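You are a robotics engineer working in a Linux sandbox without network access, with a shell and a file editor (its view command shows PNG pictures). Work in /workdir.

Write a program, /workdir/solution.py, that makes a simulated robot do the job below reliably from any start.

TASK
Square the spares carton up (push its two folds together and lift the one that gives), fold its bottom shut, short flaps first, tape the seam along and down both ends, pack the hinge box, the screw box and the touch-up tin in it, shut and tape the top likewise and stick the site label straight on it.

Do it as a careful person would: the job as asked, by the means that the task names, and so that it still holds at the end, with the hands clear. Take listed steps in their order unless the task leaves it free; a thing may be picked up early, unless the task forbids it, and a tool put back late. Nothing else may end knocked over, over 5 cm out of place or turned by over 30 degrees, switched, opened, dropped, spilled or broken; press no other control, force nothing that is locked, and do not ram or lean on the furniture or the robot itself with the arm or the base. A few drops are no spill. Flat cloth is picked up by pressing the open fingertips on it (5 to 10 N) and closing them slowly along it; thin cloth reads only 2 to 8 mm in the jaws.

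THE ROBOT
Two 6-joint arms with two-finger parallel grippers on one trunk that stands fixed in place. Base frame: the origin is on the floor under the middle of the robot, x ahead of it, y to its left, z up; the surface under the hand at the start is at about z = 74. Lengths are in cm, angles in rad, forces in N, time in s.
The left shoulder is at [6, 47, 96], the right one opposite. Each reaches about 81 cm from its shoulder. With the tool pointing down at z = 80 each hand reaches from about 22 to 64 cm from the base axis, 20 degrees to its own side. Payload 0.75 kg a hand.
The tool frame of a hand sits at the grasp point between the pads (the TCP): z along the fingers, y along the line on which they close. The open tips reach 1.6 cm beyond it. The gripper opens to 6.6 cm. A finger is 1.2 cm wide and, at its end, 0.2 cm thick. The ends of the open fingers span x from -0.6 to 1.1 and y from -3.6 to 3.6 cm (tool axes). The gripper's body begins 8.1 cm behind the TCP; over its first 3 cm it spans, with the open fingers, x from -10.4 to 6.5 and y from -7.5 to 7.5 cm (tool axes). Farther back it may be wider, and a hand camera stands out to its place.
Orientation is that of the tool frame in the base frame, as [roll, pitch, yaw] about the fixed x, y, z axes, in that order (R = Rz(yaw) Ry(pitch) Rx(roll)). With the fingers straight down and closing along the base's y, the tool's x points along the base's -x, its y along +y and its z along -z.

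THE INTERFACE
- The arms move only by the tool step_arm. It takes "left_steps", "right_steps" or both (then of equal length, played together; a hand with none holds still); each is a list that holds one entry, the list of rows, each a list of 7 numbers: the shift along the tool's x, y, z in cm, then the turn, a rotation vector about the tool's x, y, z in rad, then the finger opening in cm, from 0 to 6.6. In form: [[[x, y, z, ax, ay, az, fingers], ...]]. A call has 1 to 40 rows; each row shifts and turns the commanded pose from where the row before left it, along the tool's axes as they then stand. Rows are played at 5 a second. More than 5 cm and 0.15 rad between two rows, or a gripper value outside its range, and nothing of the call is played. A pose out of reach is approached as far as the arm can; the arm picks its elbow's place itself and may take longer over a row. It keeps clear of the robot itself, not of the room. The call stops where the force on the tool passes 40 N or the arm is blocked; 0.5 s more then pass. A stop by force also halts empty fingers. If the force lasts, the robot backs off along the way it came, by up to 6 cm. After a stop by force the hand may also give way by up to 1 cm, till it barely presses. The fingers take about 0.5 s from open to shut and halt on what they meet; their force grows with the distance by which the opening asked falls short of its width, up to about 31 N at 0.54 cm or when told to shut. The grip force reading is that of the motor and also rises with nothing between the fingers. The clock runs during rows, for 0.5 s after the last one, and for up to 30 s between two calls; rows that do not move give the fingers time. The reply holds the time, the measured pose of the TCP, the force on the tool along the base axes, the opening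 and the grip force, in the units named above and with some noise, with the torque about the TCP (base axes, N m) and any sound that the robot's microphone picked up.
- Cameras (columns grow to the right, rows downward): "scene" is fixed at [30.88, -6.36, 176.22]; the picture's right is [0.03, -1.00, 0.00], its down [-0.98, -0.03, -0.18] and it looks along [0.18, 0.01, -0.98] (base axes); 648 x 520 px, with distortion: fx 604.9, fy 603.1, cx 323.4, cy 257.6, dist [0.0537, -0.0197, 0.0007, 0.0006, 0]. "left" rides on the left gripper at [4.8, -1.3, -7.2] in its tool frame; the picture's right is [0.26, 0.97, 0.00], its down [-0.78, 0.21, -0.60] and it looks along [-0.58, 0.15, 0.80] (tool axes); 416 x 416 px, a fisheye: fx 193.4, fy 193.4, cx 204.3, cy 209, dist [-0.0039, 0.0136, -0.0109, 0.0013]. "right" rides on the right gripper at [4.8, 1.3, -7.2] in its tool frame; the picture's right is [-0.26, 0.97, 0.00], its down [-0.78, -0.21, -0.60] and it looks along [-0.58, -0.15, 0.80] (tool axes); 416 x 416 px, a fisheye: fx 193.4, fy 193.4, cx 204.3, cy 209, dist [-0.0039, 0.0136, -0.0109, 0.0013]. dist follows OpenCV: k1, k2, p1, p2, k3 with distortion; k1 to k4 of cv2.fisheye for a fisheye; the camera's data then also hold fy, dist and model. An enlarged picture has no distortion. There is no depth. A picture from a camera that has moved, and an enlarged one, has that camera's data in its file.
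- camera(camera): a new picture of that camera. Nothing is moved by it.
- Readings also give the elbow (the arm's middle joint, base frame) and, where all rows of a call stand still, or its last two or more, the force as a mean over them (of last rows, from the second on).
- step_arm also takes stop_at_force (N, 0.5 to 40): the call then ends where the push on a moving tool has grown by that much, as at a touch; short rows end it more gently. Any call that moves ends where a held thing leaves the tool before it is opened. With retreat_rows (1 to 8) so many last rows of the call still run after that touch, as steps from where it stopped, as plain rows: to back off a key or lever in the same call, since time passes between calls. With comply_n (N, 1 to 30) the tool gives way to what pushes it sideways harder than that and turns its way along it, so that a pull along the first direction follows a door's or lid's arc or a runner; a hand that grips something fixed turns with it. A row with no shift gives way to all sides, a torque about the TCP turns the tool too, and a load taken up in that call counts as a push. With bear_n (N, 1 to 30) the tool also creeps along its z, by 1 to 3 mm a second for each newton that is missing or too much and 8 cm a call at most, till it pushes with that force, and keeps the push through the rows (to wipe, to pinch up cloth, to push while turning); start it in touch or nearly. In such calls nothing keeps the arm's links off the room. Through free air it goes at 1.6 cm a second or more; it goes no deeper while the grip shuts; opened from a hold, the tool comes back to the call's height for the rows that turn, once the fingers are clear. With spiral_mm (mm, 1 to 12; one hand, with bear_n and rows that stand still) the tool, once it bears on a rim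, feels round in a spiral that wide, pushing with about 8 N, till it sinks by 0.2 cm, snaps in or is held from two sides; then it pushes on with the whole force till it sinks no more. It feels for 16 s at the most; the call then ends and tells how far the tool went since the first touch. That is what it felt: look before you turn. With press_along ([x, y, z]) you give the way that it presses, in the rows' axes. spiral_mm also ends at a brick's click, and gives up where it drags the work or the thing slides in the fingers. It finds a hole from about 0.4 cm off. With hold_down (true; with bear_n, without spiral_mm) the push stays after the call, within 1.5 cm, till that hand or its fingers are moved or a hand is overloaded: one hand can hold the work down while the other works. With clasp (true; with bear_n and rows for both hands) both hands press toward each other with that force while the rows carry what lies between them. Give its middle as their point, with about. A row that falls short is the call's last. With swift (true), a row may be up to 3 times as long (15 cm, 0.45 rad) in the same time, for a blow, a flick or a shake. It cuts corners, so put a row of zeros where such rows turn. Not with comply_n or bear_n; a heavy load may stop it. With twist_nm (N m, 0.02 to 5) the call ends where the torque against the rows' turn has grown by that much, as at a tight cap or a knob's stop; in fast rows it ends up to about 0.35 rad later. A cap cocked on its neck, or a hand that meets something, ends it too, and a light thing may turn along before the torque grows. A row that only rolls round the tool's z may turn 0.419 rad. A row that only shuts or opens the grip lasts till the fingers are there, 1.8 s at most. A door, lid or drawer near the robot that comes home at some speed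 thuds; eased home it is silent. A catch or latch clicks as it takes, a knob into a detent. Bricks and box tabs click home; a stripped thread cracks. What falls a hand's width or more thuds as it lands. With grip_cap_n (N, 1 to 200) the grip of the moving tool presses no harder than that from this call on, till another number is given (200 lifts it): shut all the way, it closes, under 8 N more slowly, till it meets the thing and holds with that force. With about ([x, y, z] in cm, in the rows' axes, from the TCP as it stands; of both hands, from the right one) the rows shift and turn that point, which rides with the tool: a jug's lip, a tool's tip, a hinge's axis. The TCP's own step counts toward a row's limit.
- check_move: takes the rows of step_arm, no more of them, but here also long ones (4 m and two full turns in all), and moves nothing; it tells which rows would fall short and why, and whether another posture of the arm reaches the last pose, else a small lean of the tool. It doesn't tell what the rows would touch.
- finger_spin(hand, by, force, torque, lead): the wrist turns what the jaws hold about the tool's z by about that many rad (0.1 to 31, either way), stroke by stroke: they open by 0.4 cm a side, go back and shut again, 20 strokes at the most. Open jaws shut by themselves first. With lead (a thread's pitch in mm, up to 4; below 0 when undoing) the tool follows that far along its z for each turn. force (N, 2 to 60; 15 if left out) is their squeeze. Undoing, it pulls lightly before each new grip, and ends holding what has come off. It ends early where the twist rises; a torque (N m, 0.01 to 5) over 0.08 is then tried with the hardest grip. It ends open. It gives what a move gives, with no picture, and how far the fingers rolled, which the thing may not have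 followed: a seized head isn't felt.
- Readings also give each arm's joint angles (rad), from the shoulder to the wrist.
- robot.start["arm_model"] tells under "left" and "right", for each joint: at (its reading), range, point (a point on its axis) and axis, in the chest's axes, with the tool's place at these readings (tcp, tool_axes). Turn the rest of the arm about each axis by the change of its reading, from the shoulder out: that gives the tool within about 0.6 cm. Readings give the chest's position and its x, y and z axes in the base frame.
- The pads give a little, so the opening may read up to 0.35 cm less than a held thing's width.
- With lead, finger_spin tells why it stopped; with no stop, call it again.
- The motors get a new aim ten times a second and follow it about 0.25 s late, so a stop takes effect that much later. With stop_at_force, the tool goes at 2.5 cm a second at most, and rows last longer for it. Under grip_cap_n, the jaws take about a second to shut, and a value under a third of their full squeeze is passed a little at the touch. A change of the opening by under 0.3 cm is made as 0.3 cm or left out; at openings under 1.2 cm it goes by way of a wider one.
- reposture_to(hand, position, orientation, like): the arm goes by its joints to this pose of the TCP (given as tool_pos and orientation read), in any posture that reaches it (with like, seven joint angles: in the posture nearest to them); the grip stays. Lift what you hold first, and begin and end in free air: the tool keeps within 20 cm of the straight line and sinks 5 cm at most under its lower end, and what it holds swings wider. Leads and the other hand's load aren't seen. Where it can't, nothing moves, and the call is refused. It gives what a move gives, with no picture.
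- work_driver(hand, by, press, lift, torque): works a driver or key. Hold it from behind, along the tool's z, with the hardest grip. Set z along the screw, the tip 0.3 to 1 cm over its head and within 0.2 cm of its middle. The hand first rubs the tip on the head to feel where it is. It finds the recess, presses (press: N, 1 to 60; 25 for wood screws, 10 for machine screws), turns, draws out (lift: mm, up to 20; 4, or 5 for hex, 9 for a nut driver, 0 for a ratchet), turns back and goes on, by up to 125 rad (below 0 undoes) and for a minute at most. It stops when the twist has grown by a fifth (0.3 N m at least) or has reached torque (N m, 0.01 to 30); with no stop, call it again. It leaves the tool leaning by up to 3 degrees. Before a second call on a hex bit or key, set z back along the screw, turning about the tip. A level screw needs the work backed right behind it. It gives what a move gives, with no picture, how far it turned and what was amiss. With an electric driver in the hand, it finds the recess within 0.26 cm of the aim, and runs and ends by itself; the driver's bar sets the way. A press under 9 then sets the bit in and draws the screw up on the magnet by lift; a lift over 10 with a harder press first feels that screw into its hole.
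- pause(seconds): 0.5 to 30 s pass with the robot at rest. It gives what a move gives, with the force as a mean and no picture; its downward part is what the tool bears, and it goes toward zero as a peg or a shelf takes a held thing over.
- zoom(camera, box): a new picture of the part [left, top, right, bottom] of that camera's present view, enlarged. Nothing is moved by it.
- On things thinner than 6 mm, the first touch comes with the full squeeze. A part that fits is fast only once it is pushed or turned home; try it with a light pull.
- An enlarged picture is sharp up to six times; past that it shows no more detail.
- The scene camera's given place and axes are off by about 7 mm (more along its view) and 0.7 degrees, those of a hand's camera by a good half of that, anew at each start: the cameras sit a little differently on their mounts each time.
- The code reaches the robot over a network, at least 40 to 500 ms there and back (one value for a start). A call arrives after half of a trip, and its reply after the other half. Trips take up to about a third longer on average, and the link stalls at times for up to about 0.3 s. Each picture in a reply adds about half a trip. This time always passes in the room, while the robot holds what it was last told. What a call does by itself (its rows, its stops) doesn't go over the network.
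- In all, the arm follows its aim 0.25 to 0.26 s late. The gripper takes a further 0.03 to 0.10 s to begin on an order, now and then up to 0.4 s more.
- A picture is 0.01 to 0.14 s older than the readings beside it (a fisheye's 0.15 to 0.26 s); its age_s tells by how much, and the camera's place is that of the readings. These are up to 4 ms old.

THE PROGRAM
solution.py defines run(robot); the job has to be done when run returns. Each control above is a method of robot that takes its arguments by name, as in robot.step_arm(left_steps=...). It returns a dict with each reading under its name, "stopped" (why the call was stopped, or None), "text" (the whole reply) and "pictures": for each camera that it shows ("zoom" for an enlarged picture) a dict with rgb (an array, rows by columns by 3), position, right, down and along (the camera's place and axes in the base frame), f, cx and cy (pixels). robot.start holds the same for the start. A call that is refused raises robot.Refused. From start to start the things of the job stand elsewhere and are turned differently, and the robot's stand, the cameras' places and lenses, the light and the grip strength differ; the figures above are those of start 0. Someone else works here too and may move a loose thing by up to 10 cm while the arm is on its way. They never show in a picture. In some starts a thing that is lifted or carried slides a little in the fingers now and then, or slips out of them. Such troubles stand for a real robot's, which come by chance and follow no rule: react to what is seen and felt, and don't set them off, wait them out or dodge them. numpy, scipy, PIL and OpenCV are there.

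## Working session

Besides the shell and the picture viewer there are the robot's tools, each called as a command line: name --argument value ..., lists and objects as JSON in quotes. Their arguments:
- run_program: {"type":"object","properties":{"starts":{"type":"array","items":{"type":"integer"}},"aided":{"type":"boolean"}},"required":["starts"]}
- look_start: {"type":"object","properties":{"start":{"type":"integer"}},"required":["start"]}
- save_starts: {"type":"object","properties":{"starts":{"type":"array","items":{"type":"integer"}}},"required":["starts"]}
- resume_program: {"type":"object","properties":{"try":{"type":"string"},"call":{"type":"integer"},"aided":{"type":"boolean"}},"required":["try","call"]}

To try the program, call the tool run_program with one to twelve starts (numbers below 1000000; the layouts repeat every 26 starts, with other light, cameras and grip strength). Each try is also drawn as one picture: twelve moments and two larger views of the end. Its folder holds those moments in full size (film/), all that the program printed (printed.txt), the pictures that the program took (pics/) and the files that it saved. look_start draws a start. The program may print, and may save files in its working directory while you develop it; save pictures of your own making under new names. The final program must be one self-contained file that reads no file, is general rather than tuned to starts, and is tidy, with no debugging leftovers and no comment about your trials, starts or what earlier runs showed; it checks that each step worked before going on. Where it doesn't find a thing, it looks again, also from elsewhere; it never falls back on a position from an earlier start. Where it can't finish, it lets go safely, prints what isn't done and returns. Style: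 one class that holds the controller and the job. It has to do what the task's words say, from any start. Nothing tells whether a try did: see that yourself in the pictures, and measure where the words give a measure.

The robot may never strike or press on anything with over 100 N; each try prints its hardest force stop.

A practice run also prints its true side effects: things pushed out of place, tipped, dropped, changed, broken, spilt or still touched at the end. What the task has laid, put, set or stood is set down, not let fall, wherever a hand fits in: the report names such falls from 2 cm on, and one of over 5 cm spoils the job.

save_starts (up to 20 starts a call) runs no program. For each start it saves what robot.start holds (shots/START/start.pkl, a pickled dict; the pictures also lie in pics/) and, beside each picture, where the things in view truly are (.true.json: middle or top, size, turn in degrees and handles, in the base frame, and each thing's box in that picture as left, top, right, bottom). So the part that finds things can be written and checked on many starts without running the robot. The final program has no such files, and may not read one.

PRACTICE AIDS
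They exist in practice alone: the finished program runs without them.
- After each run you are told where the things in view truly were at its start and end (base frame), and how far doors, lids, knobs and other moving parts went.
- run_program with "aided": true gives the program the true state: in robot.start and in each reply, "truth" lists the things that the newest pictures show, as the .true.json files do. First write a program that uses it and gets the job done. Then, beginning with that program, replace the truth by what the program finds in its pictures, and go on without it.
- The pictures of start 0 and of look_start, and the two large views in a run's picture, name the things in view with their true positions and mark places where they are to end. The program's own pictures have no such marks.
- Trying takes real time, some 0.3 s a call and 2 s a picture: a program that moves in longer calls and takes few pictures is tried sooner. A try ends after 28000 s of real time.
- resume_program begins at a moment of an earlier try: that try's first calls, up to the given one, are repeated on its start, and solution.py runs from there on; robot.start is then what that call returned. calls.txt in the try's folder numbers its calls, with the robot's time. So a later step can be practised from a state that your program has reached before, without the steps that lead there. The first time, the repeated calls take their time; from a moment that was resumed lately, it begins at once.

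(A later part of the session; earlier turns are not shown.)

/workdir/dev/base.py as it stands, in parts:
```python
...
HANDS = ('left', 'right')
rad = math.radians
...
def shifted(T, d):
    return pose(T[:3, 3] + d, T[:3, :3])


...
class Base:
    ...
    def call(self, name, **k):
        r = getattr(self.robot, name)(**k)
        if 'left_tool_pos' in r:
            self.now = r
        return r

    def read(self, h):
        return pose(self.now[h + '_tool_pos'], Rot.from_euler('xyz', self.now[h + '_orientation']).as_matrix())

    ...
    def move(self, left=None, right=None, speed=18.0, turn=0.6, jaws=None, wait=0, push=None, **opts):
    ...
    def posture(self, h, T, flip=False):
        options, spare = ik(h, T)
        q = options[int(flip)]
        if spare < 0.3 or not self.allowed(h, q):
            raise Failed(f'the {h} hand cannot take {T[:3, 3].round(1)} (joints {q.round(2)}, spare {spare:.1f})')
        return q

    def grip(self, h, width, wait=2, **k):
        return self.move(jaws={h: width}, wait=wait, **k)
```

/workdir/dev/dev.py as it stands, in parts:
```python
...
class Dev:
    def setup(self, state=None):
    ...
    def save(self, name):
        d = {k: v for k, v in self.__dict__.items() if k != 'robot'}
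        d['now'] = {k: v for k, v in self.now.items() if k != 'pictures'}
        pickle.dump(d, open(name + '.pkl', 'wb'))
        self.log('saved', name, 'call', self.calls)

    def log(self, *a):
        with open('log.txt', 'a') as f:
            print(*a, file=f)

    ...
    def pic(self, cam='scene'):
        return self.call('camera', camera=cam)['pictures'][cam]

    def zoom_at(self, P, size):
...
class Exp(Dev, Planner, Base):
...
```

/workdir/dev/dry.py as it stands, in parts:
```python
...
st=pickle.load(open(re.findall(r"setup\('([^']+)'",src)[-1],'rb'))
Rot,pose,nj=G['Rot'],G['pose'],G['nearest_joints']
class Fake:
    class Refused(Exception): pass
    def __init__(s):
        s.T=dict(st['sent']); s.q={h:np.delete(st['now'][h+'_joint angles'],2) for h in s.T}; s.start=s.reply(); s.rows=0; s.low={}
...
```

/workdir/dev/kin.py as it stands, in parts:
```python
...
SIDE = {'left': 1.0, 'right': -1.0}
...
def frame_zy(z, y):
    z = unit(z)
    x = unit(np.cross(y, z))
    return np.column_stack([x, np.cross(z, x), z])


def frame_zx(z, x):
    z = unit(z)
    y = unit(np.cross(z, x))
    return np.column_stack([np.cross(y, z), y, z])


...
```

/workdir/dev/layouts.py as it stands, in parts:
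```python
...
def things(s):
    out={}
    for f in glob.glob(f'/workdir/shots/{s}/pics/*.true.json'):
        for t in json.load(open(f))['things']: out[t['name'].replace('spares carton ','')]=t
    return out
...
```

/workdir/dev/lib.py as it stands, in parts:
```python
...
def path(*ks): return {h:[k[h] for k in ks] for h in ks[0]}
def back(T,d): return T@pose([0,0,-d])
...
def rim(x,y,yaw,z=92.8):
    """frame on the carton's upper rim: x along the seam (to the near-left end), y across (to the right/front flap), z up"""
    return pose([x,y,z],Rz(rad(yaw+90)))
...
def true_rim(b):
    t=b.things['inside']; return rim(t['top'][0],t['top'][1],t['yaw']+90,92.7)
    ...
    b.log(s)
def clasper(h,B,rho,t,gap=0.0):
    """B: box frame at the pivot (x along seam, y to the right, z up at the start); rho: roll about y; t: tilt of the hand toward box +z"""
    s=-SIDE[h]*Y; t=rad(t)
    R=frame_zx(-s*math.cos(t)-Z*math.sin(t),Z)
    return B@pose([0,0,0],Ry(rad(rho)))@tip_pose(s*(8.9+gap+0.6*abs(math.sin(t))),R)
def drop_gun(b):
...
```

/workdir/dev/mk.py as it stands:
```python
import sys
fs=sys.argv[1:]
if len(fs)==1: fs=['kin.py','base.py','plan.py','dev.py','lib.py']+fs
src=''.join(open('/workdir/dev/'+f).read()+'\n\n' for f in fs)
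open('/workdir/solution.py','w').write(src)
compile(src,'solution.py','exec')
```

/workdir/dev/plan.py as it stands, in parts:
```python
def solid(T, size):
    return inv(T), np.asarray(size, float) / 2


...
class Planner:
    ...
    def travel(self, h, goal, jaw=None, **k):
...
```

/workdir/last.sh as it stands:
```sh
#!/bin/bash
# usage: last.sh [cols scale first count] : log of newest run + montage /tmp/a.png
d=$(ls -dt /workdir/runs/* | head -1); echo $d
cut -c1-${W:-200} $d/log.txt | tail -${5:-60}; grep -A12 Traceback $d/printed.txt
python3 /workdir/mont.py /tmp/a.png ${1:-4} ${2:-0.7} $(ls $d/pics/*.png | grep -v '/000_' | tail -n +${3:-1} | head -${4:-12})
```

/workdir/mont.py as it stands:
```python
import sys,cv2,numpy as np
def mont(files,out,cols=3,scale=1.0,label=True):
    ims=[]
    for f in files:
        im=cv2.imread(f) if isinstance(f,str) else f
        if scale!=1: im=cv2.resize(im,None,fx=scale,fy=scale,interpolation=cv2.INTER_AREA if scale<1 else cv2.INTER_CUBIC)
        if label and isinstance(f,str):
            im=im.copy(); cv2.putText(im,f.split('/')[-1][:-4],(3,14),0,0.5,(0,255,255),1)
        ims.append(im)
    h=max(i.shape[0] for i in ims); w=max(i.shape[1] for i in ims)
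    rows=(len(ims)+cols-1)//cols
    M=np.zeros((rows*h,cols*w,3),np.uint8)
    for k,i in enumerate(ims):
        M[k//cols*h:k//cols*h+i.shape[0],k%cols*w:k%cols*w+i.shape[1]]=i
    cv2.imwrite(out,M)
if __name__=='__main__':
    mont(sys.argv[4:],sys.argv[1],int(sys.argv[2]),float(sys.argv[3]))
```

```bash
cd /workdir; rm /tmp/a.png; ./last.sh 4 0.65 2 12
```

```text
/workdir/runs/051_start26
[206] gun back L p[43.5 -0.9 99.4] e[ 0.1  0.3 -0.2] F[ 8. -7. -2.] w0.0 R p[ 47.3 -54.4  85.9] e[-0.3  0.1 -0.4] F[-1. -0. -3.] w5.48
      bbf=90.3 fbf=90.2 lbf=90.0 rbf=90.0 btf=0.6 ftf=1.3 ltf=5.9 bw=92.2 lw=87.8 rw=87.8 | spares carton [38.0, -21.3, 87.6] y-25.0 t90 | inside [41.7, -13.5, 92.1] y-25.0 tNone | red tape gun [50.9,
saved f0 call 207
[211] clasped L p[45.7 -4.2 86.2] e[-0.4 -0.3 -0.9] F[ 7.  3. -0.] w5.5 R p[ 36.9 -23.1  86.5] e[-0.3  0.  -0.6] F[-7. -7.  2.] w5.48
      bbf=90.3 fbf=90.2 lbf=90.0 rbf=90.0 btf=0.6 ftf=1.3 ltf=5.9 bw=92.2 lw=87.8 rw=87.8 | spares carton [37.8, -21.7, 87.6] y-26.0 t90 | inside [41.6, -13.9, 92.1] y-26.0 tNone
[213] lifted L p[40.9  0.4 94.2] e[-1.  -1.   0.2] F[ 8. -2. -1.] w5.5 R p[ 37.6 -19.1  93.3] e[-0.6  0.3 -0.6] F[-5. -4. -0.] w5.48
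      bbf=90.3 fbf=90.2 lbf=90.0 rbf=90.0 btf=0.7 ftf=0.9 ltf=5.9 bw=92.2 lw=87.8 rw=87.8 | spares carton [40.9, -18.3, 87.6] y-11.0 t90 | inside [42.5, -9.7, 92.1] y-11.0 tNone
[215] 90 L p[42.1  0.9 95.7] e[ 0.3 -0.5  2.7] F[-5. 10. 19.] w5.22 R p[ 37.7 -19.   92.7] e[-0.5  0.4 -0.3] F[-7. -7.  7.] w5.41
      bbf=90.2 fbf=90.2 lbf=90.0 rbf=90.0 btf=-0.8 ftf=-1.3 ltf=5.9 bw=92.2 lw=87.8 rw=87.8 | spares carton [42.8, -18.9, 87.6] y-15.0 t90 | inside [45.0, -10.5, 92.1] y-15.0 tNone
[217] 180 L p[40.4  0.1 94.7] e[-1.5 -1.2  0.7] F[ 7. -4.  0.] w5.5 R p[ 37.6 -18.8  93.7] e[-0.6  0.6 -0.4] F[ 5.  1. -1.] w5.48
      bbf=90.2 fbf=90.2 lbf=90.0 rbf=90.0 btf=1.2 ftf=-0.1 ltf=5.9 bw=92.2 lw=87.8 rw=87.8 | spares carton [44.6, -19.1, 87.6] y-12.0 t90 | inside [46.5, -10.6, 92.1] y-12.0 tNone
  NOTE 219 stopped in row 6 (right hand): the force on the tool passed its limit at 44 N (the readings are from after the stop); the commanded pose is now the measured one
[219] down L p[44.7 -0.5 94.7] e[0. 0. 0.] F[ 6. -4.  3.] w5.5 R p[ 38.6 -19.   93.1] e[0. 0. 0.] F[-3. -2.  0.] w5.48
      bbf=90.2 fbf=90.2 lbf=90.0 rbf=90.0 btf=2.3 ftf=-1.2 ltf=5.9 bw=92.2 lw=87.8 rw=87.8 | spares carton [45.6, -19.3, 87.6] y-14.0 t90 | inside [47.7, -10.9, 92.1] y-14.0 tNone
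  NOTE 221 stopped in row 9 (left hand): the force on the tool passed its limit at 40 N (the readings are from after the stop); the commanded pose is now the measured one
[221] free L p[45.8 -1.2 94.6] e[0. 0. 0.] F[ 7. -5.  4.] w5.51 R p[ 37.9 -21.9  85.8] e[0. 0. 0.] F[-1. -1. -4.] w5.48
      bbf=90.2 fbf=90.2 lbf=89.9 rbf=89.9 btf=-1.3 ftf=1.2 ltf=5.9 bw=92.2 lw=87.8 rw=87.8 | spares carton [45.6, -19.8, 87.6] y-14.0 t90 | inside [47.6, -11.4, 92.1] y-14.0 tNone
saved f1 call 222
```

View /tmp/a.png

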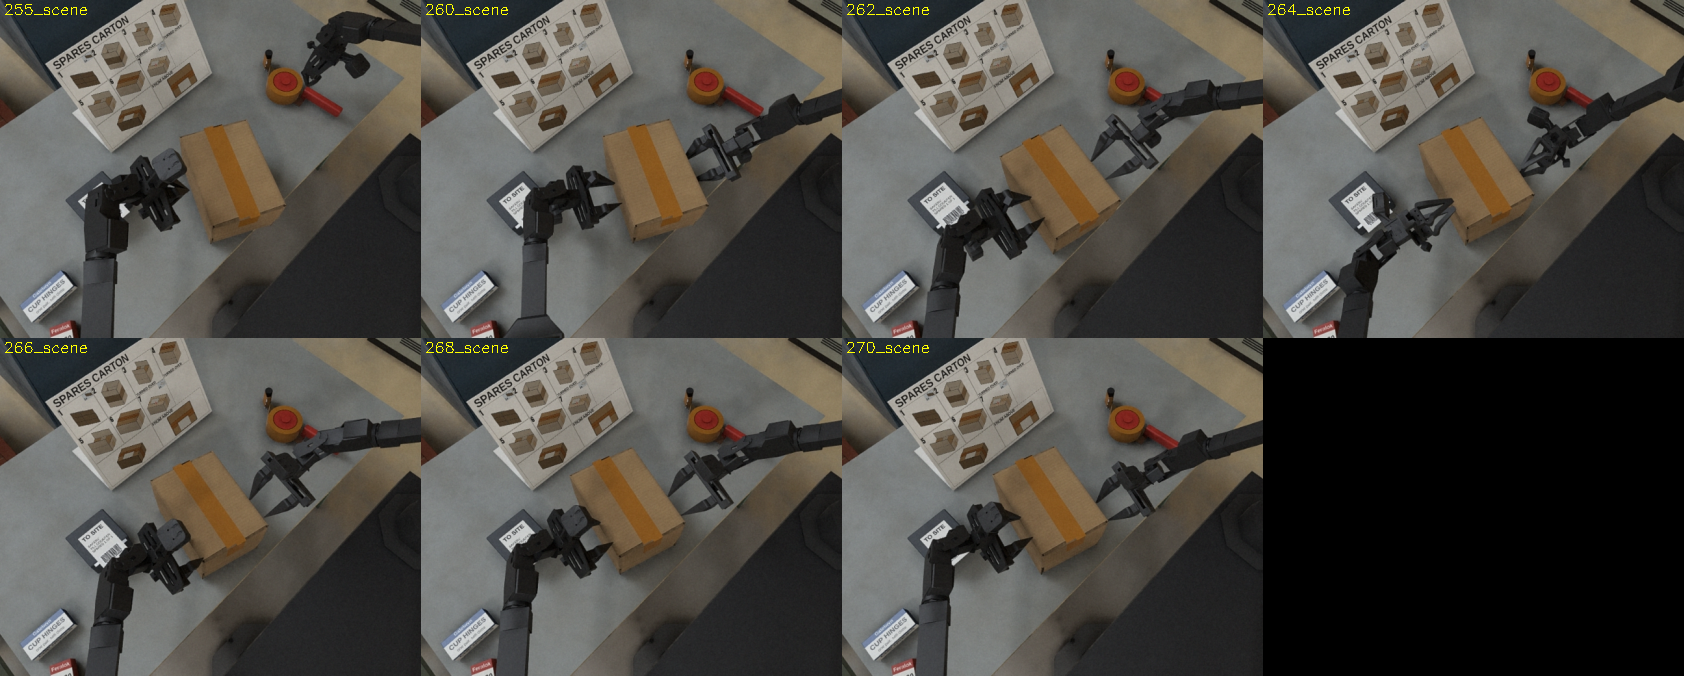

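```bash
cd /workdir/dev; cat > e39.py <<'EOF'
def run(robot):
    b=Exp(robot).setup('/workdir/runs/051_start26/f0.pkl')
    K=true_rim(b); E=K[:3,0]; C=-K[:3,1]
    def look(tag): b.st(tag); b.pic(); t=b.things['spares carton']; b.log('      ',t['centre'],t['yaw'],t['tilt'],b.now['time'])
    B=K@pose([0,0,-6.5])
    for h in HANDS: b.travel(h,clasper(h,B,0,35,3),5.5)
    for F,t in ((7,35),(14,35),(14,15)):
        at=lambda z,gap=0:{h:shifted(clasper(h,B,0,t,gap),z*Z) for h in HANDS}
        b.move(**at(0.5),speed=5); b.move(push={h:-F*SIDE[h]*C for h in HANDS}); look(f'clasped {F} {t}')
        b.move(**at(3),speed=10); look('lifted'); b.call('pause',seconds=2); look('later')
        b.move(**at(0.5),speed=10); b.move(push={h:0*Z for h in HANDS}); b.move(**at(0.5,1))
EOF
python3 mk.py e39.py; python3 dry.py; grep tight /tmp/dry/log.txt
```

```text
DRY FAIL ["b.move(**at(0.5),speed=5); b.move(push={h:-F*SIDE[h]*C for h in HANDS}); look(f'clasped {F} {t}')"] Failed('the left hand cannot reach [46.2 -3.9 87.1] (joints [0.6  1.2  0.68 1.37 1.34 1.31], spare 1.7)')
```

```bash
cd /workdir/dev; sed -i 's/(14,15))/(21,35))/' e39.py; python3 mk.py e39.py; python3 dry.py; grep tight /tmp/dry/log.txt
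```

```text
dry ok, least spare/limit/j5 {'left': array([0.96, 0.08, 1.23]), 'right': array([18.01,  0.29,  0.64])}
```

resume_program --try "051_start26" --call 207 --aided true

```text
start 26: the program ran to its end; ended at 367 s after 32 calls; force stops 0; side effects: none; picture: runs/052_start26/film.png
truly, at the start (base frame, cm): spares carton middle [50.0, -11.5, 74.2], turned -90.0 degrees; hinge box middle [45.9, 22.0, 75.8], turned -91.0 degrees; spares carton inside top [45.5, -11.5, 82.8], turned -90.0 degrees; screw box middle [46.3, 9.3, 75.9], turned -115.0 degrees; touch-up tin middle [33.6, 8.6, 76.0], turned -113.0 degrees; site label middle [60.5, 13.0, 81.5], turned -90.0 degrees; spares carton back bottom flap middle [40.6, -28.5, 75.2], turned to 0.0 degrees (shut 90.0, open 0.0); spares carton back wall middle [50.0, -28.5, 75.2], turned to 178.0 degrees (shut 90.0, open 0.0); spares carton front bottom flap middle [40.6, -11.5, 74.2], turned to 0.0 degrees (shut 90.0, open 0.0); spares carton left bottom flap middle [41.0, -8.0, 74.9], turned to 0.0 degrees (shut 90.0, open 0.0); spares carton left wall middle [50.0, -8.0, 74.9], turned to 2.0 degrees (shut 90.0, open 0.0); spares carton back top flap middle [59.4, -28.5, 75.2], turned to 0.0 degrees (shut 90.0, open 0.0); spares carton front top flap middle [59.4, -11.5, 74.2], turned to 0.0 degrees (shut 90.0, open 0.0); spares carton left top flap middle [59.0, -8.0, 74.9], turned to 0.0 degrees (shut 90.0, open 0.0); label feeder middle [63.1, 13.0, 77.7], turned -90.0 degrees; red tape gun middle [50.9, -53.3, 76.9], turned 5.0 degrees
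truly, at the end (base frame, cm): spares carton middle [38.2, -21.4, 87.6], turned -25.0 degrees; hinge box middle [53.9, 36.2, 75.8], turned -90.0 degrees; spares carton inside top [41.9, -13.6, 92.1], turned -25.0 degrees; screw box middle [43.2, 39.1, 75.9], turned -115.0 degrees; site label middle [60.5, 13.0, 81.5], turned -90.0 degrees; spares carton back wall middle [46.2, -6.0, 87.6], turned to 92.2 degrees (shut 90.0, open 0.0); spares carton front bottom flap middle [40.0, -17.5, 92.7], turned to 90.2 degrees (shut 90.0, open 0.0); spares carton back bottom flap middle [44.3, -9.9, 92.7], turned to 90.2 degrees (shut 90.0, open 0.0); spares carton back top flap middle [46.2, -6.0, 78.3], turned to 0.0 degrees (shut 90.0, open 0.0); spares carton front top flap middle [38.2, -21.4, 78.3], turned to 1.0 degrees (shut 90.0, open 0.0); spares carton left bottom flap middle [35.0, -10.5, 92.3], turned to 89.9 degrees (shut 90.0, open 0.0); spares carton right bottom flap middle [49.3, -16.9, 92.3], turned to 89.9 degrees (shut 90.0, open 0.0); spares carton left wall middle [31.1, -8.5, 87.6], turned to 87.8 degrees (shut 90.0, open 0.0); spares carton right wall middle [53.2, -18.9, 87.6], turned to 87.8 degrees (shut 90.0, open 0.0); spares carton left top flap middle [31.5, -8.7, 78.7], turned to 5.9 degrees (shut 90.0, open 0.0); label feeder middle [63.1, 13.0, 77.7], turned -90.0 degrees
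truly, parts that move: spares carton back bottom flap turns from 90 (shut) to 0 (open) degrees: 0 at the start, 0 to 90.3 on the way, 90.2 at the end; spares carton back wall turns from 90 (shut) to 0 (open) degrees: 178 at the start, 92.2 to 178 on the way, 92.2 at the end; spares carton front bottom flap turns from 90 (shut) to 0 (open) degrees: 0 at the start, 0 to 90.2 on the way, 90.2 at the end; spares carton left bottom flap turns from 90 (shut) to 0 (open) degrees: 0 at the start, 0 to 90 on the way, 89.9 at the end; spares carton left wall turns from 90 (shut) to 0 (open) degrees: 2 at the start, 2 to 87.8 on the way, 87.8 at the end; spares carton back top flap turns from 90 (shut) to 0 (open) degrees: 0 at the start, -0.1 to 0.6 on the way, 0 at the end; spares carton front top flap turns from 90 (shut) to 0 (open) degrees: 0 at the start, 0 to 1 on the way, 1 at the end; spares carton left top flap turns from 90 (shut) to 0 (open) degrees: 0 at the start, 0 to 5.9 on the way, 5.9 at the end
```

```bash
cd /workdir; cut -c1-200 $(ls -dt runs/* | head -1)/log.txt
```

```text
[211] clasped 7 35 L p[45.6 -4.2 86.3] e[-0.5 -0.3 -1.3] F[ 5.  4. -1.] w5.5 R p[ 37.  -23.1  86.9] e[-0.3 -0.  -0.7] F[-5. -8. -1.] w5.48
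       [37.8, -21.7, 87.6] -26.0 90 338.7
[213] lifted L p[45.7 -4.2 90.1] e[-0.4 -0.3  0. ] F[ 3.  4. -3.] w5.5 R p[ 37.  -23.   89.7] e[-0.3  0.1 -0.4] F[-2. -5. -4.] w5.48
       [37.8, -21.6, 87.6] -26.0 90 339.9
[215] later L p[45.7 -4.2 90.2] e[-0.4 -0.3  0.1] F[ 4.  4. -4.] w5.5 R p[ 37.  -23.   89.7] e[-0.3  0.  -0.4] F[-2. -6. -4.] w5.48
       [37.8, -21.6, 87.6] -26.0 90 342.6
[221] clasped 14 35 L p[45.8 -4.3 86.5] e[-0.4 -0.3 -1.1] F[-0. 16.  1.] w5.5 R p[ 37.1 -23.1  87.1] e[-0.1 -0.  -0.6] F[-10. -15.   3.] w5.48
       [37.8, -21.7, 87.7] -26.0 90 349.1
[223] lifted L p[45.8 -4.4 90.2] e[-0.3 -0.4  0.1] F[ 7. 10. -3.] w5.5 R p[ 37.1 -23.1  89.7] e[-0.1 -0.1 -0.4] F[ -6. -13.  -4.] w5.48
       [37.9, -21.7, 87.6] -26.0 90 350.2
[225] later L p[45.8 -4.4 90.3] e[-0.3 -0.4  0.1] F[ 7. 11. -3.] w5.5 R p[ 37.1 -23.1  89.8] e[-0.1 -0.1 -0.4] F[ -5. -12.  -4.] w5.48
       [37.9, -21.7, 87.6] -26.0 90 352.9
  NOTE 231 stopped in row 9 (left hand): the arm was blocked (hand on something outside); the commanded pose is now the measured one
[231] clasped 21 35 L p[45.9 -4.2 86.7] e[0. 0. 0.] F[-10.   8.   1.] w5.5 R p[ 37.1 -23.1  87.1] e[0. 0. 0.] F[-1. -1.  1.] w5.48
       [37.9, -21.7, 87.6] -26.0 90 360.2
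[233] lifted L p[46.1 -3.9 90.3] e[-0.1  0.1  0.2] F[12. -9. -2.] w5.5 R p[ 37.3 -23.   90. ] e[ 0.1  0.  -0.1] F[ 0.  0. -3.] w5.48
       [38.0, -21.6, 87.6] -26.0 90 361.4
[235] later L p[46.  -3.8 90.2] e[-0.1  0.1  0.1] F[ 13. -10.  -2.] w5.5 R p[ 37.3 -23.   90.1] e[ 0.1  0.  -0.1] F[-0. -0. -4.] w5.48
       [38.0, -21.6, 87.6] -26.0 90 364.1
```

```bash
cd /workdir/dev; python3 - <<'EOF'
s=open('lib.py').read()
s=s.replace("def clasper(h,B,rho,t,gap=0.0):","def clasper(h,B,rho,t,gap=0.0,xs=1):").replace("R=frame_zx(-s*math.cos(t)-Z*math.sin(t),Z)\n    return B@","R=frame_zx(-s*math.cos(t)-Z*math.sin(t),xs*Z)\n    return B@")
open('lib.py','w').write(s)
EOF
cat > e39.py <<'EOF'
def run(robot):
    b=Exp(robot).setup('/workdir/runs/051_start26/f0.pkl')
    K=true_rim(b); E=K[:3,0]; C=-K[:3,1]
    def look(tag): b.st(tag); b.pic(); t=b.things['spares carton']; b.log('      ',t['centre'],t['yaw'],t['tilt'],b.now['time'])
    B=K@pose([0,0,-6])
    for h in HANDS: b.travel(h,clasper(h,B,0,35,3),5.5)
    b.move(**{h:clasper(h,B,0,35,0) for h in HANDS},speed=5)
    B=rim(42,-10,85,86.7); C=-B[:3,1]
    b.move(**{h:clasper(h,B,0,35,0) for h in HANDS},push={h:-3*SIDE[h]*C for h in HANDS},speed=5); look('moved'); b.pic('right')
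    b.move(push={h:0*Z for h in HANDS}); b.move(**{h:clasper(h,B,0,35,2) for h in HANDS}); b.save('f2')
    for F,t,xs,jaw in ((10,35,1,0),(10,35,-1,5.5),(10,0,-1,5.5),(10,15,-1,0)):
        at=lambda z,gap=0:{h:shifted(clasper(h,B,0,t,gap,xs),z*Z) for h in HANDS}
        b.move(**{h:b.posture(h,T) for h,T in at(0.5,2).items()},jaws={h:jaw for h in HANDS})
        b.move(**at(0.5),speed=5); b.move(push={h:-F*SIDE[h]*C for h in HANDS}); b.st(f'clasped {F} {t} {xs} {jaw}')
        b.move(**at(3),speed=10); look('lifted'); b.pic('right')
        b.move(**at(0.5),speed=10); b.move(push={h:0*Z for h in HANDS}); b.move(**at(0.5,2))
EOF
python3 mk.py e39.py; python3 dry.py; grep tight /tmp/dry/log.txt
```

```text
dry ok, least spare/limit/j5 {'left': array([1.15, 0.08, 0.78]), 'right': array([18.01,  0.24,  0.66])}
```

resume_program --try "051_start26" --call 207 --aided true

```text
start 26: the program ran to its end; ended at 382 s after 44 calls; force stops 0; side effects: none; picture: runs/053_start26/film.png
truly, at the start (base frame, cm): spares carton middle [50.0, -11.5, 74.2], turned -90.0 degrees; hinge box middle [45.9, 22.0, 75.8], turned -91.0 degrees; spares carton inside top [45.5, -11.5, 82.8], turned -90.0 degrees; screw box middle [46.3, 9.3, 75.9], turned -115.0 degrees; touch-up tin middle [33.6, 8.6, 76.0], turned -113.0 degrees; site label middle [60.5, 13.0, 81.5], turned -90.0 degrees; spares carton back bottom flap middle [40.6, -28.5, 75.2], turned to 0.0 degrees (shut 90.0, open 0.0); spares carton back wall middle [50.0, -28.5, 75.2], turned to 178.0 degrees (shut 90.0, open 0.0); spares carton front bottom flap middle [40.6, -11.5, 74.2], turned to 0.0 degrees (shut 90.0, open 0.0); spares carton left bottom flap middle [41.0, -8.0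, 74.9], turned to 0.0 degrees (shut 90.0, open 0.0); spares carton left wall middle [50.0, -8.0, 74.9], turned to 2.0 degrees (shut 90.0, open 0.0); spares carton back top flap middle [59.4, -28.5, 75.2], turned to 0.0 degrees (shut 90.0, open 0.0); spares carton front top flap middle [59.4, -11.5, 74.2], turned to 0.0 degrees (shut 90.0, open 0.0); spares carton left top flap middle [59.0, -8.0, 74.9], turned to 0.0 degrees (shut 90.0, open 0.0); label feeder middle [63.1, 13.0, 77.7], turned -90.0 degrees; red tape gun middle [50.9, -53.3, 76.9], turned 5.0 degrees
truly, at the end (base frame, cm): spares carton middle [43.7, -19.1, 87.6], turned -6.0 degrees; hinge box middle [53.9, 36.2, 75.8], turned -90.0 degrees; spares carton inside top [44.7, -10.5, 92.1], turned -6.0 degrees; screw box middle [43.2, 39.1, 75.9], turned -115.0 degrees; site label middle [60.5, 13.0, 81.5], turned -90.0 degrees; spares carton back wall middle [46.2, -2.0, 87.6], turned to 92.2 degrees (shut 90.0, open 0.0); spares carton front bottom flap middle [44.2, -14.9, 92.7], turned to 90.2 degrees (shut 90.0, open 0.0); spares carton front top flap middle [43.7, -19.1, 78.3], turned to 0.7 degrees (shut 90.0, open 0.0); spares carton back bottom flap middle [45.8, -6.3, 92.7], turned to 90.2 degrees (shut 90.0, open 0.0); spares carton back top flap middle [46.2, -2.0, 78.3], turned to 0.6 degrees (shut 90.0, open 0.0); spares carton left bottom flap middle [37.2, -9.9, 92.3], turned to 89.9 degrees (shut 90.0, open 0.0); spares carton left wall middle [32.9, -9.2, 87.6], turned to 87.8 degrees (shut 90.0, open 0.0); spares carton right bottom flap middle [52.8, -11.3, 92.3], turned to 89.9 degrees (shut 90.0, open 0.0); spares carton left top flap middle [33.3, -9.3, 78.7], turned to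 5.9 degrees (shut 90.0, open 0.0); spares carton right wall middle [57.1, -11.9, 87.6], turned to 87.8 degrees (shut 90.0, open 0.0); label feeder middle [63.1, 13.0, 77.7], turned -90.0 degrees
truly, parts that move: spares carton back bottom flap turns from 90 (shut) to 0 (open) degrees: 0 at the start, 0 to 90.3 on the way, 90.2 at the end; spares carton back wall turns from 90 (shut) to 0 (open) degrees: 178 at the start, 92.2 to 178 on the way, 92.2 at the end; spares carton front bottom flap turns from 90 (shut) to 0 (open) degrees: 0 at the start, 0 to 90.2 on the way, 90.2 at the end; spares carton left bottom flap turns from 90 (shut) to 0 (open) degrees: 0 at the start, 0 to 90 on the way, 89.9 at the end; spares carton left wall turns from 90 (shut) to 0 (open) degrees: 2 at the start, 2 to 87.8 on the way, 87.8 at the end; spares carton back top flap turns from 90 (shut) to 0 (open) degrees: 0 at the start, 0 to 0.6 on the way, 0.6 at the end; spares carton front top flap turns from 90 (shut) to 0 (open) degrees: 0 at the start, 0 to 1.3 on the way, 0.7 at the end; spares carton left top flap turns from 90 (shut) to 0 (open) degrees: 0 at the start, 0 to 5.9 on the way, 5.9 at the end
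```

```bash
cd /workdir; ./last.sh 5 0.6 2 12
```

```text
/workdir/runs/053_start26
[211] moved L p[42.7  0.4 87.8] e[-0.2 -0.1  0.1] F[ 7. -2. -4.] w5.5 R p[ 40.7 -20.5  86.9] e[-0.4  0.  -0.7] F[-5. -4.  2.] w5.48
       [43.9, -19.1, 87.6] -6.0 90 340.0
saved f2 call 215
[218] clasped 10 35 1 0 L p[42.8  0.3 87.9] e[-0.2 -0.2 -0.2] F[-2. 13.  2.] w0.0 R p[ 40.8 -20.6  87.4] e[-0.2 -0.  -0.7] F[ -6. -12.   1.] w0.0
[219] lifted L p[42.5  0.3 90.8] e[-0.4 -0.2  0.1] F[ 2.  9. -4.] w0.0 R p[ 40.7 -20.5  90.1] e[-0.3  0.  -0.5] F[ -1. -11.  -5.] w0.0
       [43.9, -19.1, 87.6] -6.0 90 347.4
[227] clasped 10 35 -1 5.5 L p[42.3 -0.  88. ] e[-0.6 -0.6 -0.1] F[-3. 11.  1.] w5.47 R p[ 40.7 -20.2  87.6] e[-0.4  0.3 -0.6] F[-4. -8.  1.] w5.5
[228] lifted L p[42.2 -0.  90.9] e[-0.7 -0.5  0.3] F[ 3.  7. -5.] w5.47 R p[ 40.6 -20.1  90.2] e[-0.5  0.4 -0.4] F[ -2. -10.  -5.] w5.5
       [43.9, -19.1, 87.6] -6.0 90 360.8
[236] clasped 10 0 -1 5.5 L p[42.7  0.1 87. ] e[-0.2 -0.4 -0.2] F[-1.  9.  2.] w5.47 R p[ 40.9 -20.4  86.5] e[-0.1  0.1 -0.7] F[-2. -9.  2.] w5.5
[237] lifted L p[42.5  0.1 89.8] e[-0.4 -0.3  0.1] F[ 7.  4. -5.] w5.47 R p[ 40.9 -20.3  89.3] e[-0.2  0.1 -0.4] F[ 4. -7. -6.] w5.5
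       [43.9, -19.1, 90.4] -5.0 90 369.9
[245] clasped 10 15 -1 0 L p[42.4  0.  87.5] e[-0.5 -0.5 -0.1] F[-1.  9.  2.] w0.0 R p[ 40.8 -20.4  87. ] e[-0.3  0.1 -0.7] F[-4. -9.  2.] w0.0
[246] lifted L p[42.2  0.1 90.2] e[-0.7 -0.5  0.1] F[ 8.  3. -4.] w0.0 R p[ 40.6 -20.3  89.7] e[-0.5  0.2 -0.4] F[ 4. -7. -5.] w0.0
       [43.8, -19.1, 89.8] -5.0 90 378.2
```

View /tmp/a.png

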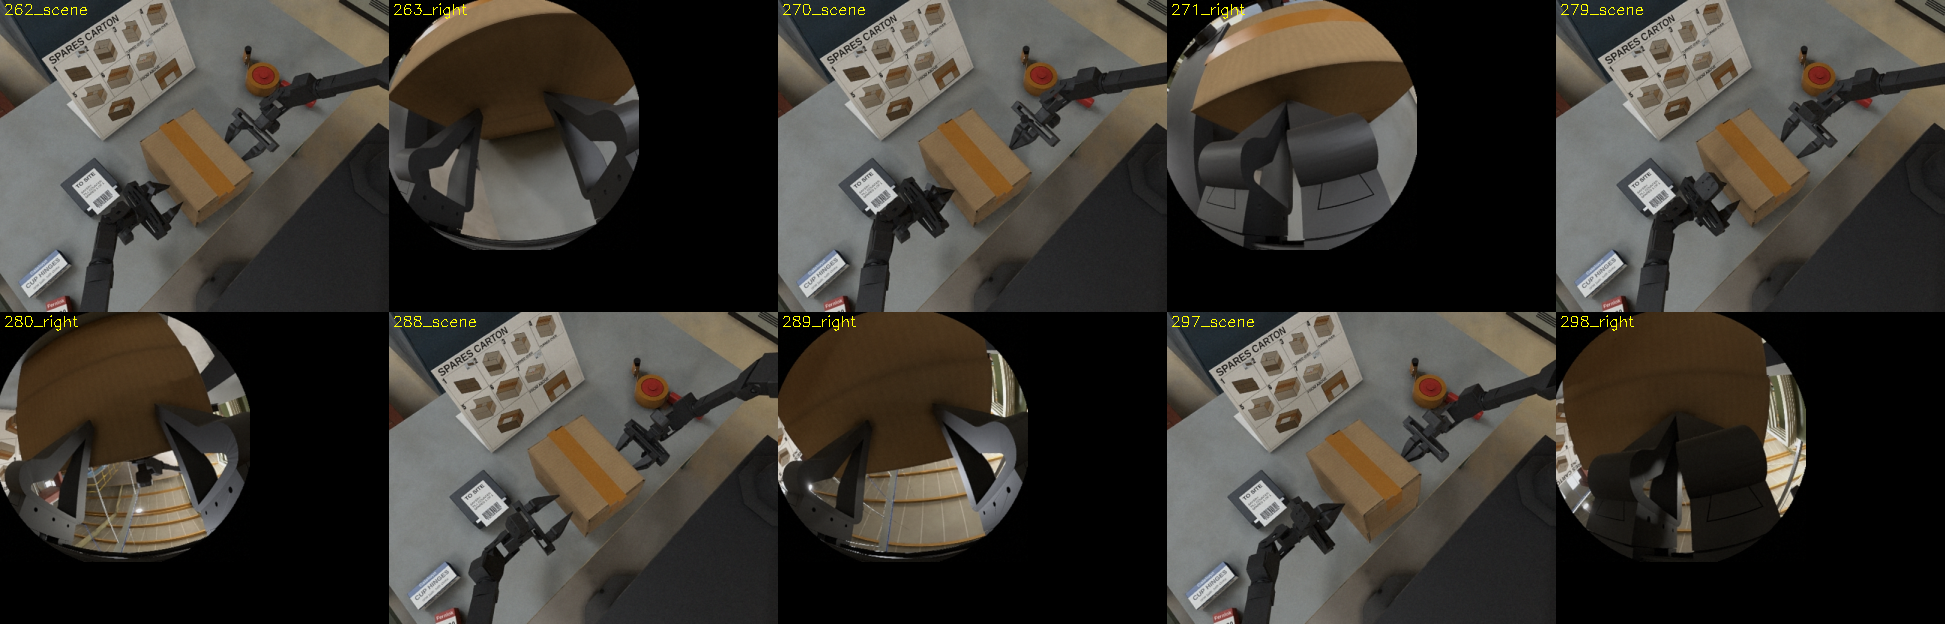

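```bash
cd /workdir/dev; cat e21.py | head -14; cat > e40.py <<'EOF'
def run(robot):
    b=Exp(robot).setup('/workdir/runs/053_start26/f2.pkl')
    def look(tag): b.st(tag); b.pic(); t=b.things['spares carton']; b.log('      ',t['centre'],t['yaw'],t['tilt'],b.things['inside']['top'])
    B=rim(43.7,-10.4,84,85.7); C=-B[:3,1]; F=9
    b.move(**{h:clasper(h,B,0,8,2) for h in HANDS})
    b.move(**{h:clasper(h,B,0,8) for h in HANDS},speed=5); b.move(push={h:-F*SIDE[h]*C for h in HANDS}); look('clasped')
    def at(x,y,yaw,z,rho,t,gap=0): return {h:clasper(h,rim(x,y,yaw,z),rho,t,gap) for h in HANDS}
    def go(ks,yaw,**k): b.move(**path(*ks),push={h:F*SIDE[h]*rim(0,0,yaw)[:3,1] for h in HANDS},**k)
    go([at(43.7,-10.4,84,89,0,8),at(40,-10,90,94,0,8)],90,speed=8); look('lifted')
    go([at(40,-10,90,94,r,8*math.cos(rad(r))) for r in range(15,91,15)],90,speed=10); look('90')
    go([at(40,-10,90,94,r,8*math.cos(rad(r))) for r in range(105,181,15)],90,speed=10); look('180')
    go([at(40,-10,90,84,180,-8),at(40,-10,90,81.2,180,-8)],90,speed=6); look('down')
    b.move(push={h:0*Z for h in HANDS}); b.move(**at(40,-10,90,82,180,-12,3),speed=6); look('free')
    b.save('f3')
EOF
python3 mk.py e40.py; python3 dry.py; grep tight /tmp/dry/log.txt
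```

```text
def run(robot):
    b=Exp(robot).setup('/workdir/runs/030_start26/s10.pkl')
    def look(tag,cam='scene'): b.st(tag); b.pic(cam); b.angles()
    C=stand(40,-2.3,1)
    b.move(**{h:shifted(b.aim(h),SIDE[h]*6*Y+7*Z) for h in HANDS})
    G=lambda C,s=6.5:{'left':long_grip(C,1,35,4,1,s=s),'right':long_grip(C,-1,-10,-4,-1,s=s)}
    b.move(**{h:b.posture(h,back(G(C)[h],6)) for h in HANDS},jaws={h:4 for h in HANDS})
    b.move(**G(C),speed=8)
    b.move(jaws={h:0 for h in HANDS},wait=3); look('pinched')
    b.move(**path(G(stand(40,-2.3,1,89)),*[G(stand(40+2*t,-2.3-9*t,70*t,89)) for t in (0.25,0.5,0.75,1)]),speed=10)
    C=stand(42,-11.3,70,87.9)
    b.move(**G(C),speed=4); b.move(jaws={h:3 for h in HANDS},wait=3)
    b.move(**{h:back(b.aim(h),5) for h in HANDS}); look('free')
    b.save('s11')
dry ok, least spare/limit/j5 {'left': array([10.78,  0.29,  0.86]), 'right': array([23.67,  0.22,  1.01])}
  tight  left {'table': 1.7}
  tight  right {'table': 1.7}
```

resume_program --try "053_start26" --call 215 --aided true

```text
start 26: the program ran to its end; ended at 364 s after 15 calls; force stops 0; side effects: none; picture: runs/054_start26/film.png
truly, at the start (base frame, cm): spares carton middle [50.0, -11.5, 74.2], turned -90.0 degrees; hinge box middle [45.9, 22.0, 75.8], turned -91.0 degrees; spares carton inside top [45.5, -11.5, 82.8], turned -90.0 degrees; screw box middle [46.3, 9.3, 75.9], turned -115.0 degrees; touch-up tin middle [33.6, 8.6, 76.0], turned -113.0 degrees; site label middle [60.5, 13.0, 81.5], turned -90.0 degrees; spares carton back bottom flap middle [40.6, -28.5, 75.2], turned to 0.0 degrees (shut 90.0, open 0.0); spares carton back wall middle [50.0, -28.5, 75.2], turned to 178.0 degrees (shut 90.0, open 0.0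); spares carton front bottom flap middle [40.6, -11.5, 74.2], turned to 0.0 degrees (shut 90.0, open 0.0); spares carton left bottom flap middle [41.0, -8.0, 74.9], turned to 0.0 degrees (shut 90.0, open 0.0); spares carton left wall middle [50.0, -8.0, 74.9], turned to 2.0 degrees (shut 90.0, open 0.0); spares carton back top flap middle [59.4, -28.5, 75.2], turned to 0.0 degrees (shut 90.0, open 0.0); spares carton front top flap middle [59.4, -11.5, 74.2], turned to 0.0 degrees (shut 90.0, open 0.0); spares carton left top flap middle [59.0, -8.0, 74.9], turned to 0.0 degrees (shut 90.0, open 0.0); label feeder middle [63.1, 13.0, 77.7], turned -90.0 degrees; red tape gun middle [50.9, -53.3, 76.9], turned 5.0 degrees
truly, at the end (base frame, cm): spares carton middle [38.2, -18.9, 79.2], turned 179.0 degrees; hinge box middle [53.9, 36.2, 75.8], turned -90.0 degrees; spares carton inside top [38.3, -10.2, 74.8], turned 179.0 degrees; screw box middle [43.2, 39.1, 75.9], turned -115.0 degrees; site label middle [60.5, 13.0, 81.5], turned -90.0 degrees; spares carton back wall middle [37.9, -1.5, 79.2], turned to 92.2 degrees (shut 90.0, open 0.0); spares carton back top flap middle [37.9, -1.5, 88.6], turned to 0.5 degrees (shut 90.0, open 0.0); spares carton front top flap middle [38.2, -18.8, 88.6], turned to 1.0 degrees (shut 90.0, open 0.0); spares carton front bottom flap middle [38.2, -14.5, 74.2], turned to 90.2 degrees (shut 90.0, open 0.0); spares carton back bottom flap middle [37.8, -5.8, 74.2], turned to 90.2 degrees (shut 90.0, open 0.0); spares carton left bottom flap middle [45.9, -10.5, 74.6], turned to 89.9 degrees (shut 90.0, open 0.0); spares carton left wall middle [50.2, -10.4, 79.2], turned to 87.8 degrees (shut 90.0, open 0.0); spares carton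 left top flap middle [49.8, -10.4, 88.2], turned to 5.9 degrees (shut 90.0, open 0.0); spares carton right bottom flap middle [30.2, -9.9, 74.6], turned to 89.9 degrees (shut 90.0, open 0.0); spares carton right wall middle [25.8, -9.9, 79.2], turned to 87.8 degrees (shut 90.0, open 0.0); spares carton right top flap middle [25.8, -9.9, 88.2], turned to -0.0 degrees (shut 90.0, open 0.0)
truly, parts that move: spares carton back bottom flap turns from 90 (shut) to 0 (open) degrees: 0 at the start, 0 to 90.3 on the way, 90.2 at the end; spares carton back wall turns from 90 (shut) to 0 (open) degrees: 178 at the start, 92.2 to 178 on the way, 92.2 at the end; spares carton front bottom flap turns from 90 (shut) to 0 (open) degrees: 0 at the start, 0 to 90.2 on the way, 90.2 at the end; spares carton left bottom flap turns from 90 (shut) to 0 (open) degrees: 0 at the start, 0 to 90 on the way, 89.9 at the end; spares carton left wall turns from 90 (shut) to 0 (open) degrees: 2 at the start, 2 to 87.8 on the way, 87.8 at the end; spares carton back top flap turns from 90 (shut) to 0 (open) degrees: 0 at the start, 0 to 0.6 on the way, 0.5 at the end; spares carton front top flap turns from 90 (shut) to 0 (open) degrees: 0 at the start, 0 to 1.3 on the way, 1 at the end; spares carton left top flap turns from 90 (shut) to 0 (open) degrees: 0 at the start, 0 to 5.9 on the way, 5.9 at the end
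```

```bash
cd /workdir; ./last.sh 3 0.65 2 12
```

```text
/workdir/runs/054_start26
[218] clasped L p[44.6 -0.2 85.7] e[-0.2 -0.3 -0.2] F[-2. 11.  1.] w5.5 R p[ 42.3 -20.9  85.2] e[-0.3  0.1 -0.7] F[-3. -9.  2.] w5.48
       [43.9, -19.4, 87.6] -6.0 90 [44.8, -10.8, 92.1]
[220] lifted L p[39.8  0.4 94.3] e[-0.2 -0.2  0.1] F[ 5.  6. -5.] w5.5 R p[ 39.6 -20.4  93.8] e[-0.4  0.2 -0.5] F[ 4. -7. -4.] w5.5
       [40.9, -18.8, 96.3] -1.0 90 [41.0, -10.1, 100.7]
[222] 90 L p[39.5  0.2 93.9] e[-0.5 -0.3 -0.1] F[-5. 12.  2.] w5.5 R p[ 39.8 -20.4  93.3] e[-0.2  0.1 -0.7] F[-4. -9.  2.] w5.47
       [36.8, -18.8, 94.9] 172.0 90 [32.6, -10.0, 94.7]
[224] 180 L p[39.4  0.1 94.4] e[-0.6 -0.5  0.2] F[ 5.  3. -4.] w5.5 R p[ 40.  -20.5  93.8] e[-0.   0.1 -0.4] F[ 7. -6. -4.] w5.5
       [38.3, -18.8, 90.9] 179.0 88 [38.7, -10.0, 86.8]
[226] down L p[39.5  0.2 81.9] e[-0.5 -0.3  0.5] F[-7. 16.  8.] w5.45 R p[ 40.1 -20.5  81.5] e[0.1 0.1 0. ] F[ -4. -11.  10.] w5.48
  tight  left {'table': 1.7}
  tight  right {'table': 1.7}
       [38.1, -18.9, 79.2] 179.0 90 [38.3, -10.2, 74.8]
[229] free L p[40.   3.5 82.8] e[ 0.  -0.1  0.5] F[ 4. -4. -6.] w5.5 R p[ 39.8 -23.5  82.1] e[-0.2  0.1 -0.2] F[ 4.  0. -6.] w5.48
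       [38.2, -18.9, 79.2] 179.0 90 [38.3, -10.2, 74.8]
saved f3 call 230
```

View /tmp/a.png

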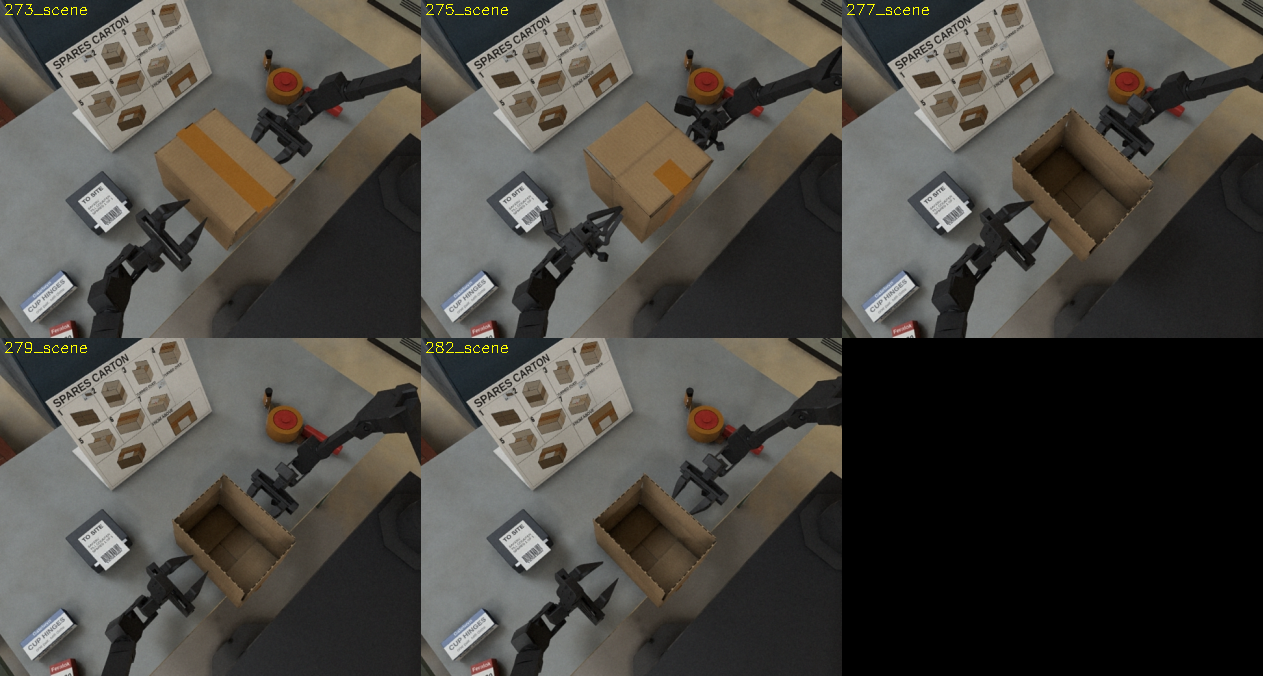

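```bash
cd /workdir
cd dev; cat > e41.py <<'EOF'
def run(robot):
    b=Exp(robot).setup('/workdir/runs/053_start26/f2.pkl')
    b.zoom_at([72,-22,82],22); b.zoom_at([61,13,80],18)
    def grab(x,z=81.5,p=20): return pose([x,13,z],frame_zy(X*math.cos(rad(p))-Z*math.sin(rad(p)),Z*UP))
    UP=1
    b.solids['carton']=solid(rim(44.7,-10.5,84,83.4),[24.8,17.8,19])
    b.travel('left',back(grab(55.9),7),3); b.pic('left'); b.log(b.things['site label'],b.q['left'])
    b.move(left=grab(55.9),speed=5); b.st('at','l'); b.pic('left')
    b.grip('left',0,3); b.st('shut','l'); b.pic('left'); b.save('l0')
    for d,z in ((2,0.5),(5,1),(9,2),(13,4),(13,10)):
        b.move(left=grab(55.9-d,81.5+z),speed=5); b.st(f'pull {d}','l'); b.zoom_at([55,13,82],26); b.log(b.things['site label'])
    b.pic('left'); b.save('l1')
EOF
python3 mk.py e41.py; python3 dry.py; grep tight /tmp/dry/log.txt; grep -m1 site /tmp/dry/log.txt
```

```text
dry ok, least spare/limit/j5 {'left': array([12.96,  0.35,  0.81])}
  tight  left {'feeder': -2.5}
  tight  left {'feeder': -1.9}
  tight  left {'feeder': -1.0}
  tight  left {'feeder': 1.9}
{'name': 'site label', 'centre': [60.5, 13.0, 81.5], 'size': [7.6, 11.4, 0.0], 'yaw': -90.0, 'tilt': 0, 'foot_top_z': [81.4, 81.6], 'call': 215} [ 0.95  0.71  1.8  -1.87  0.92  0.92]
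```

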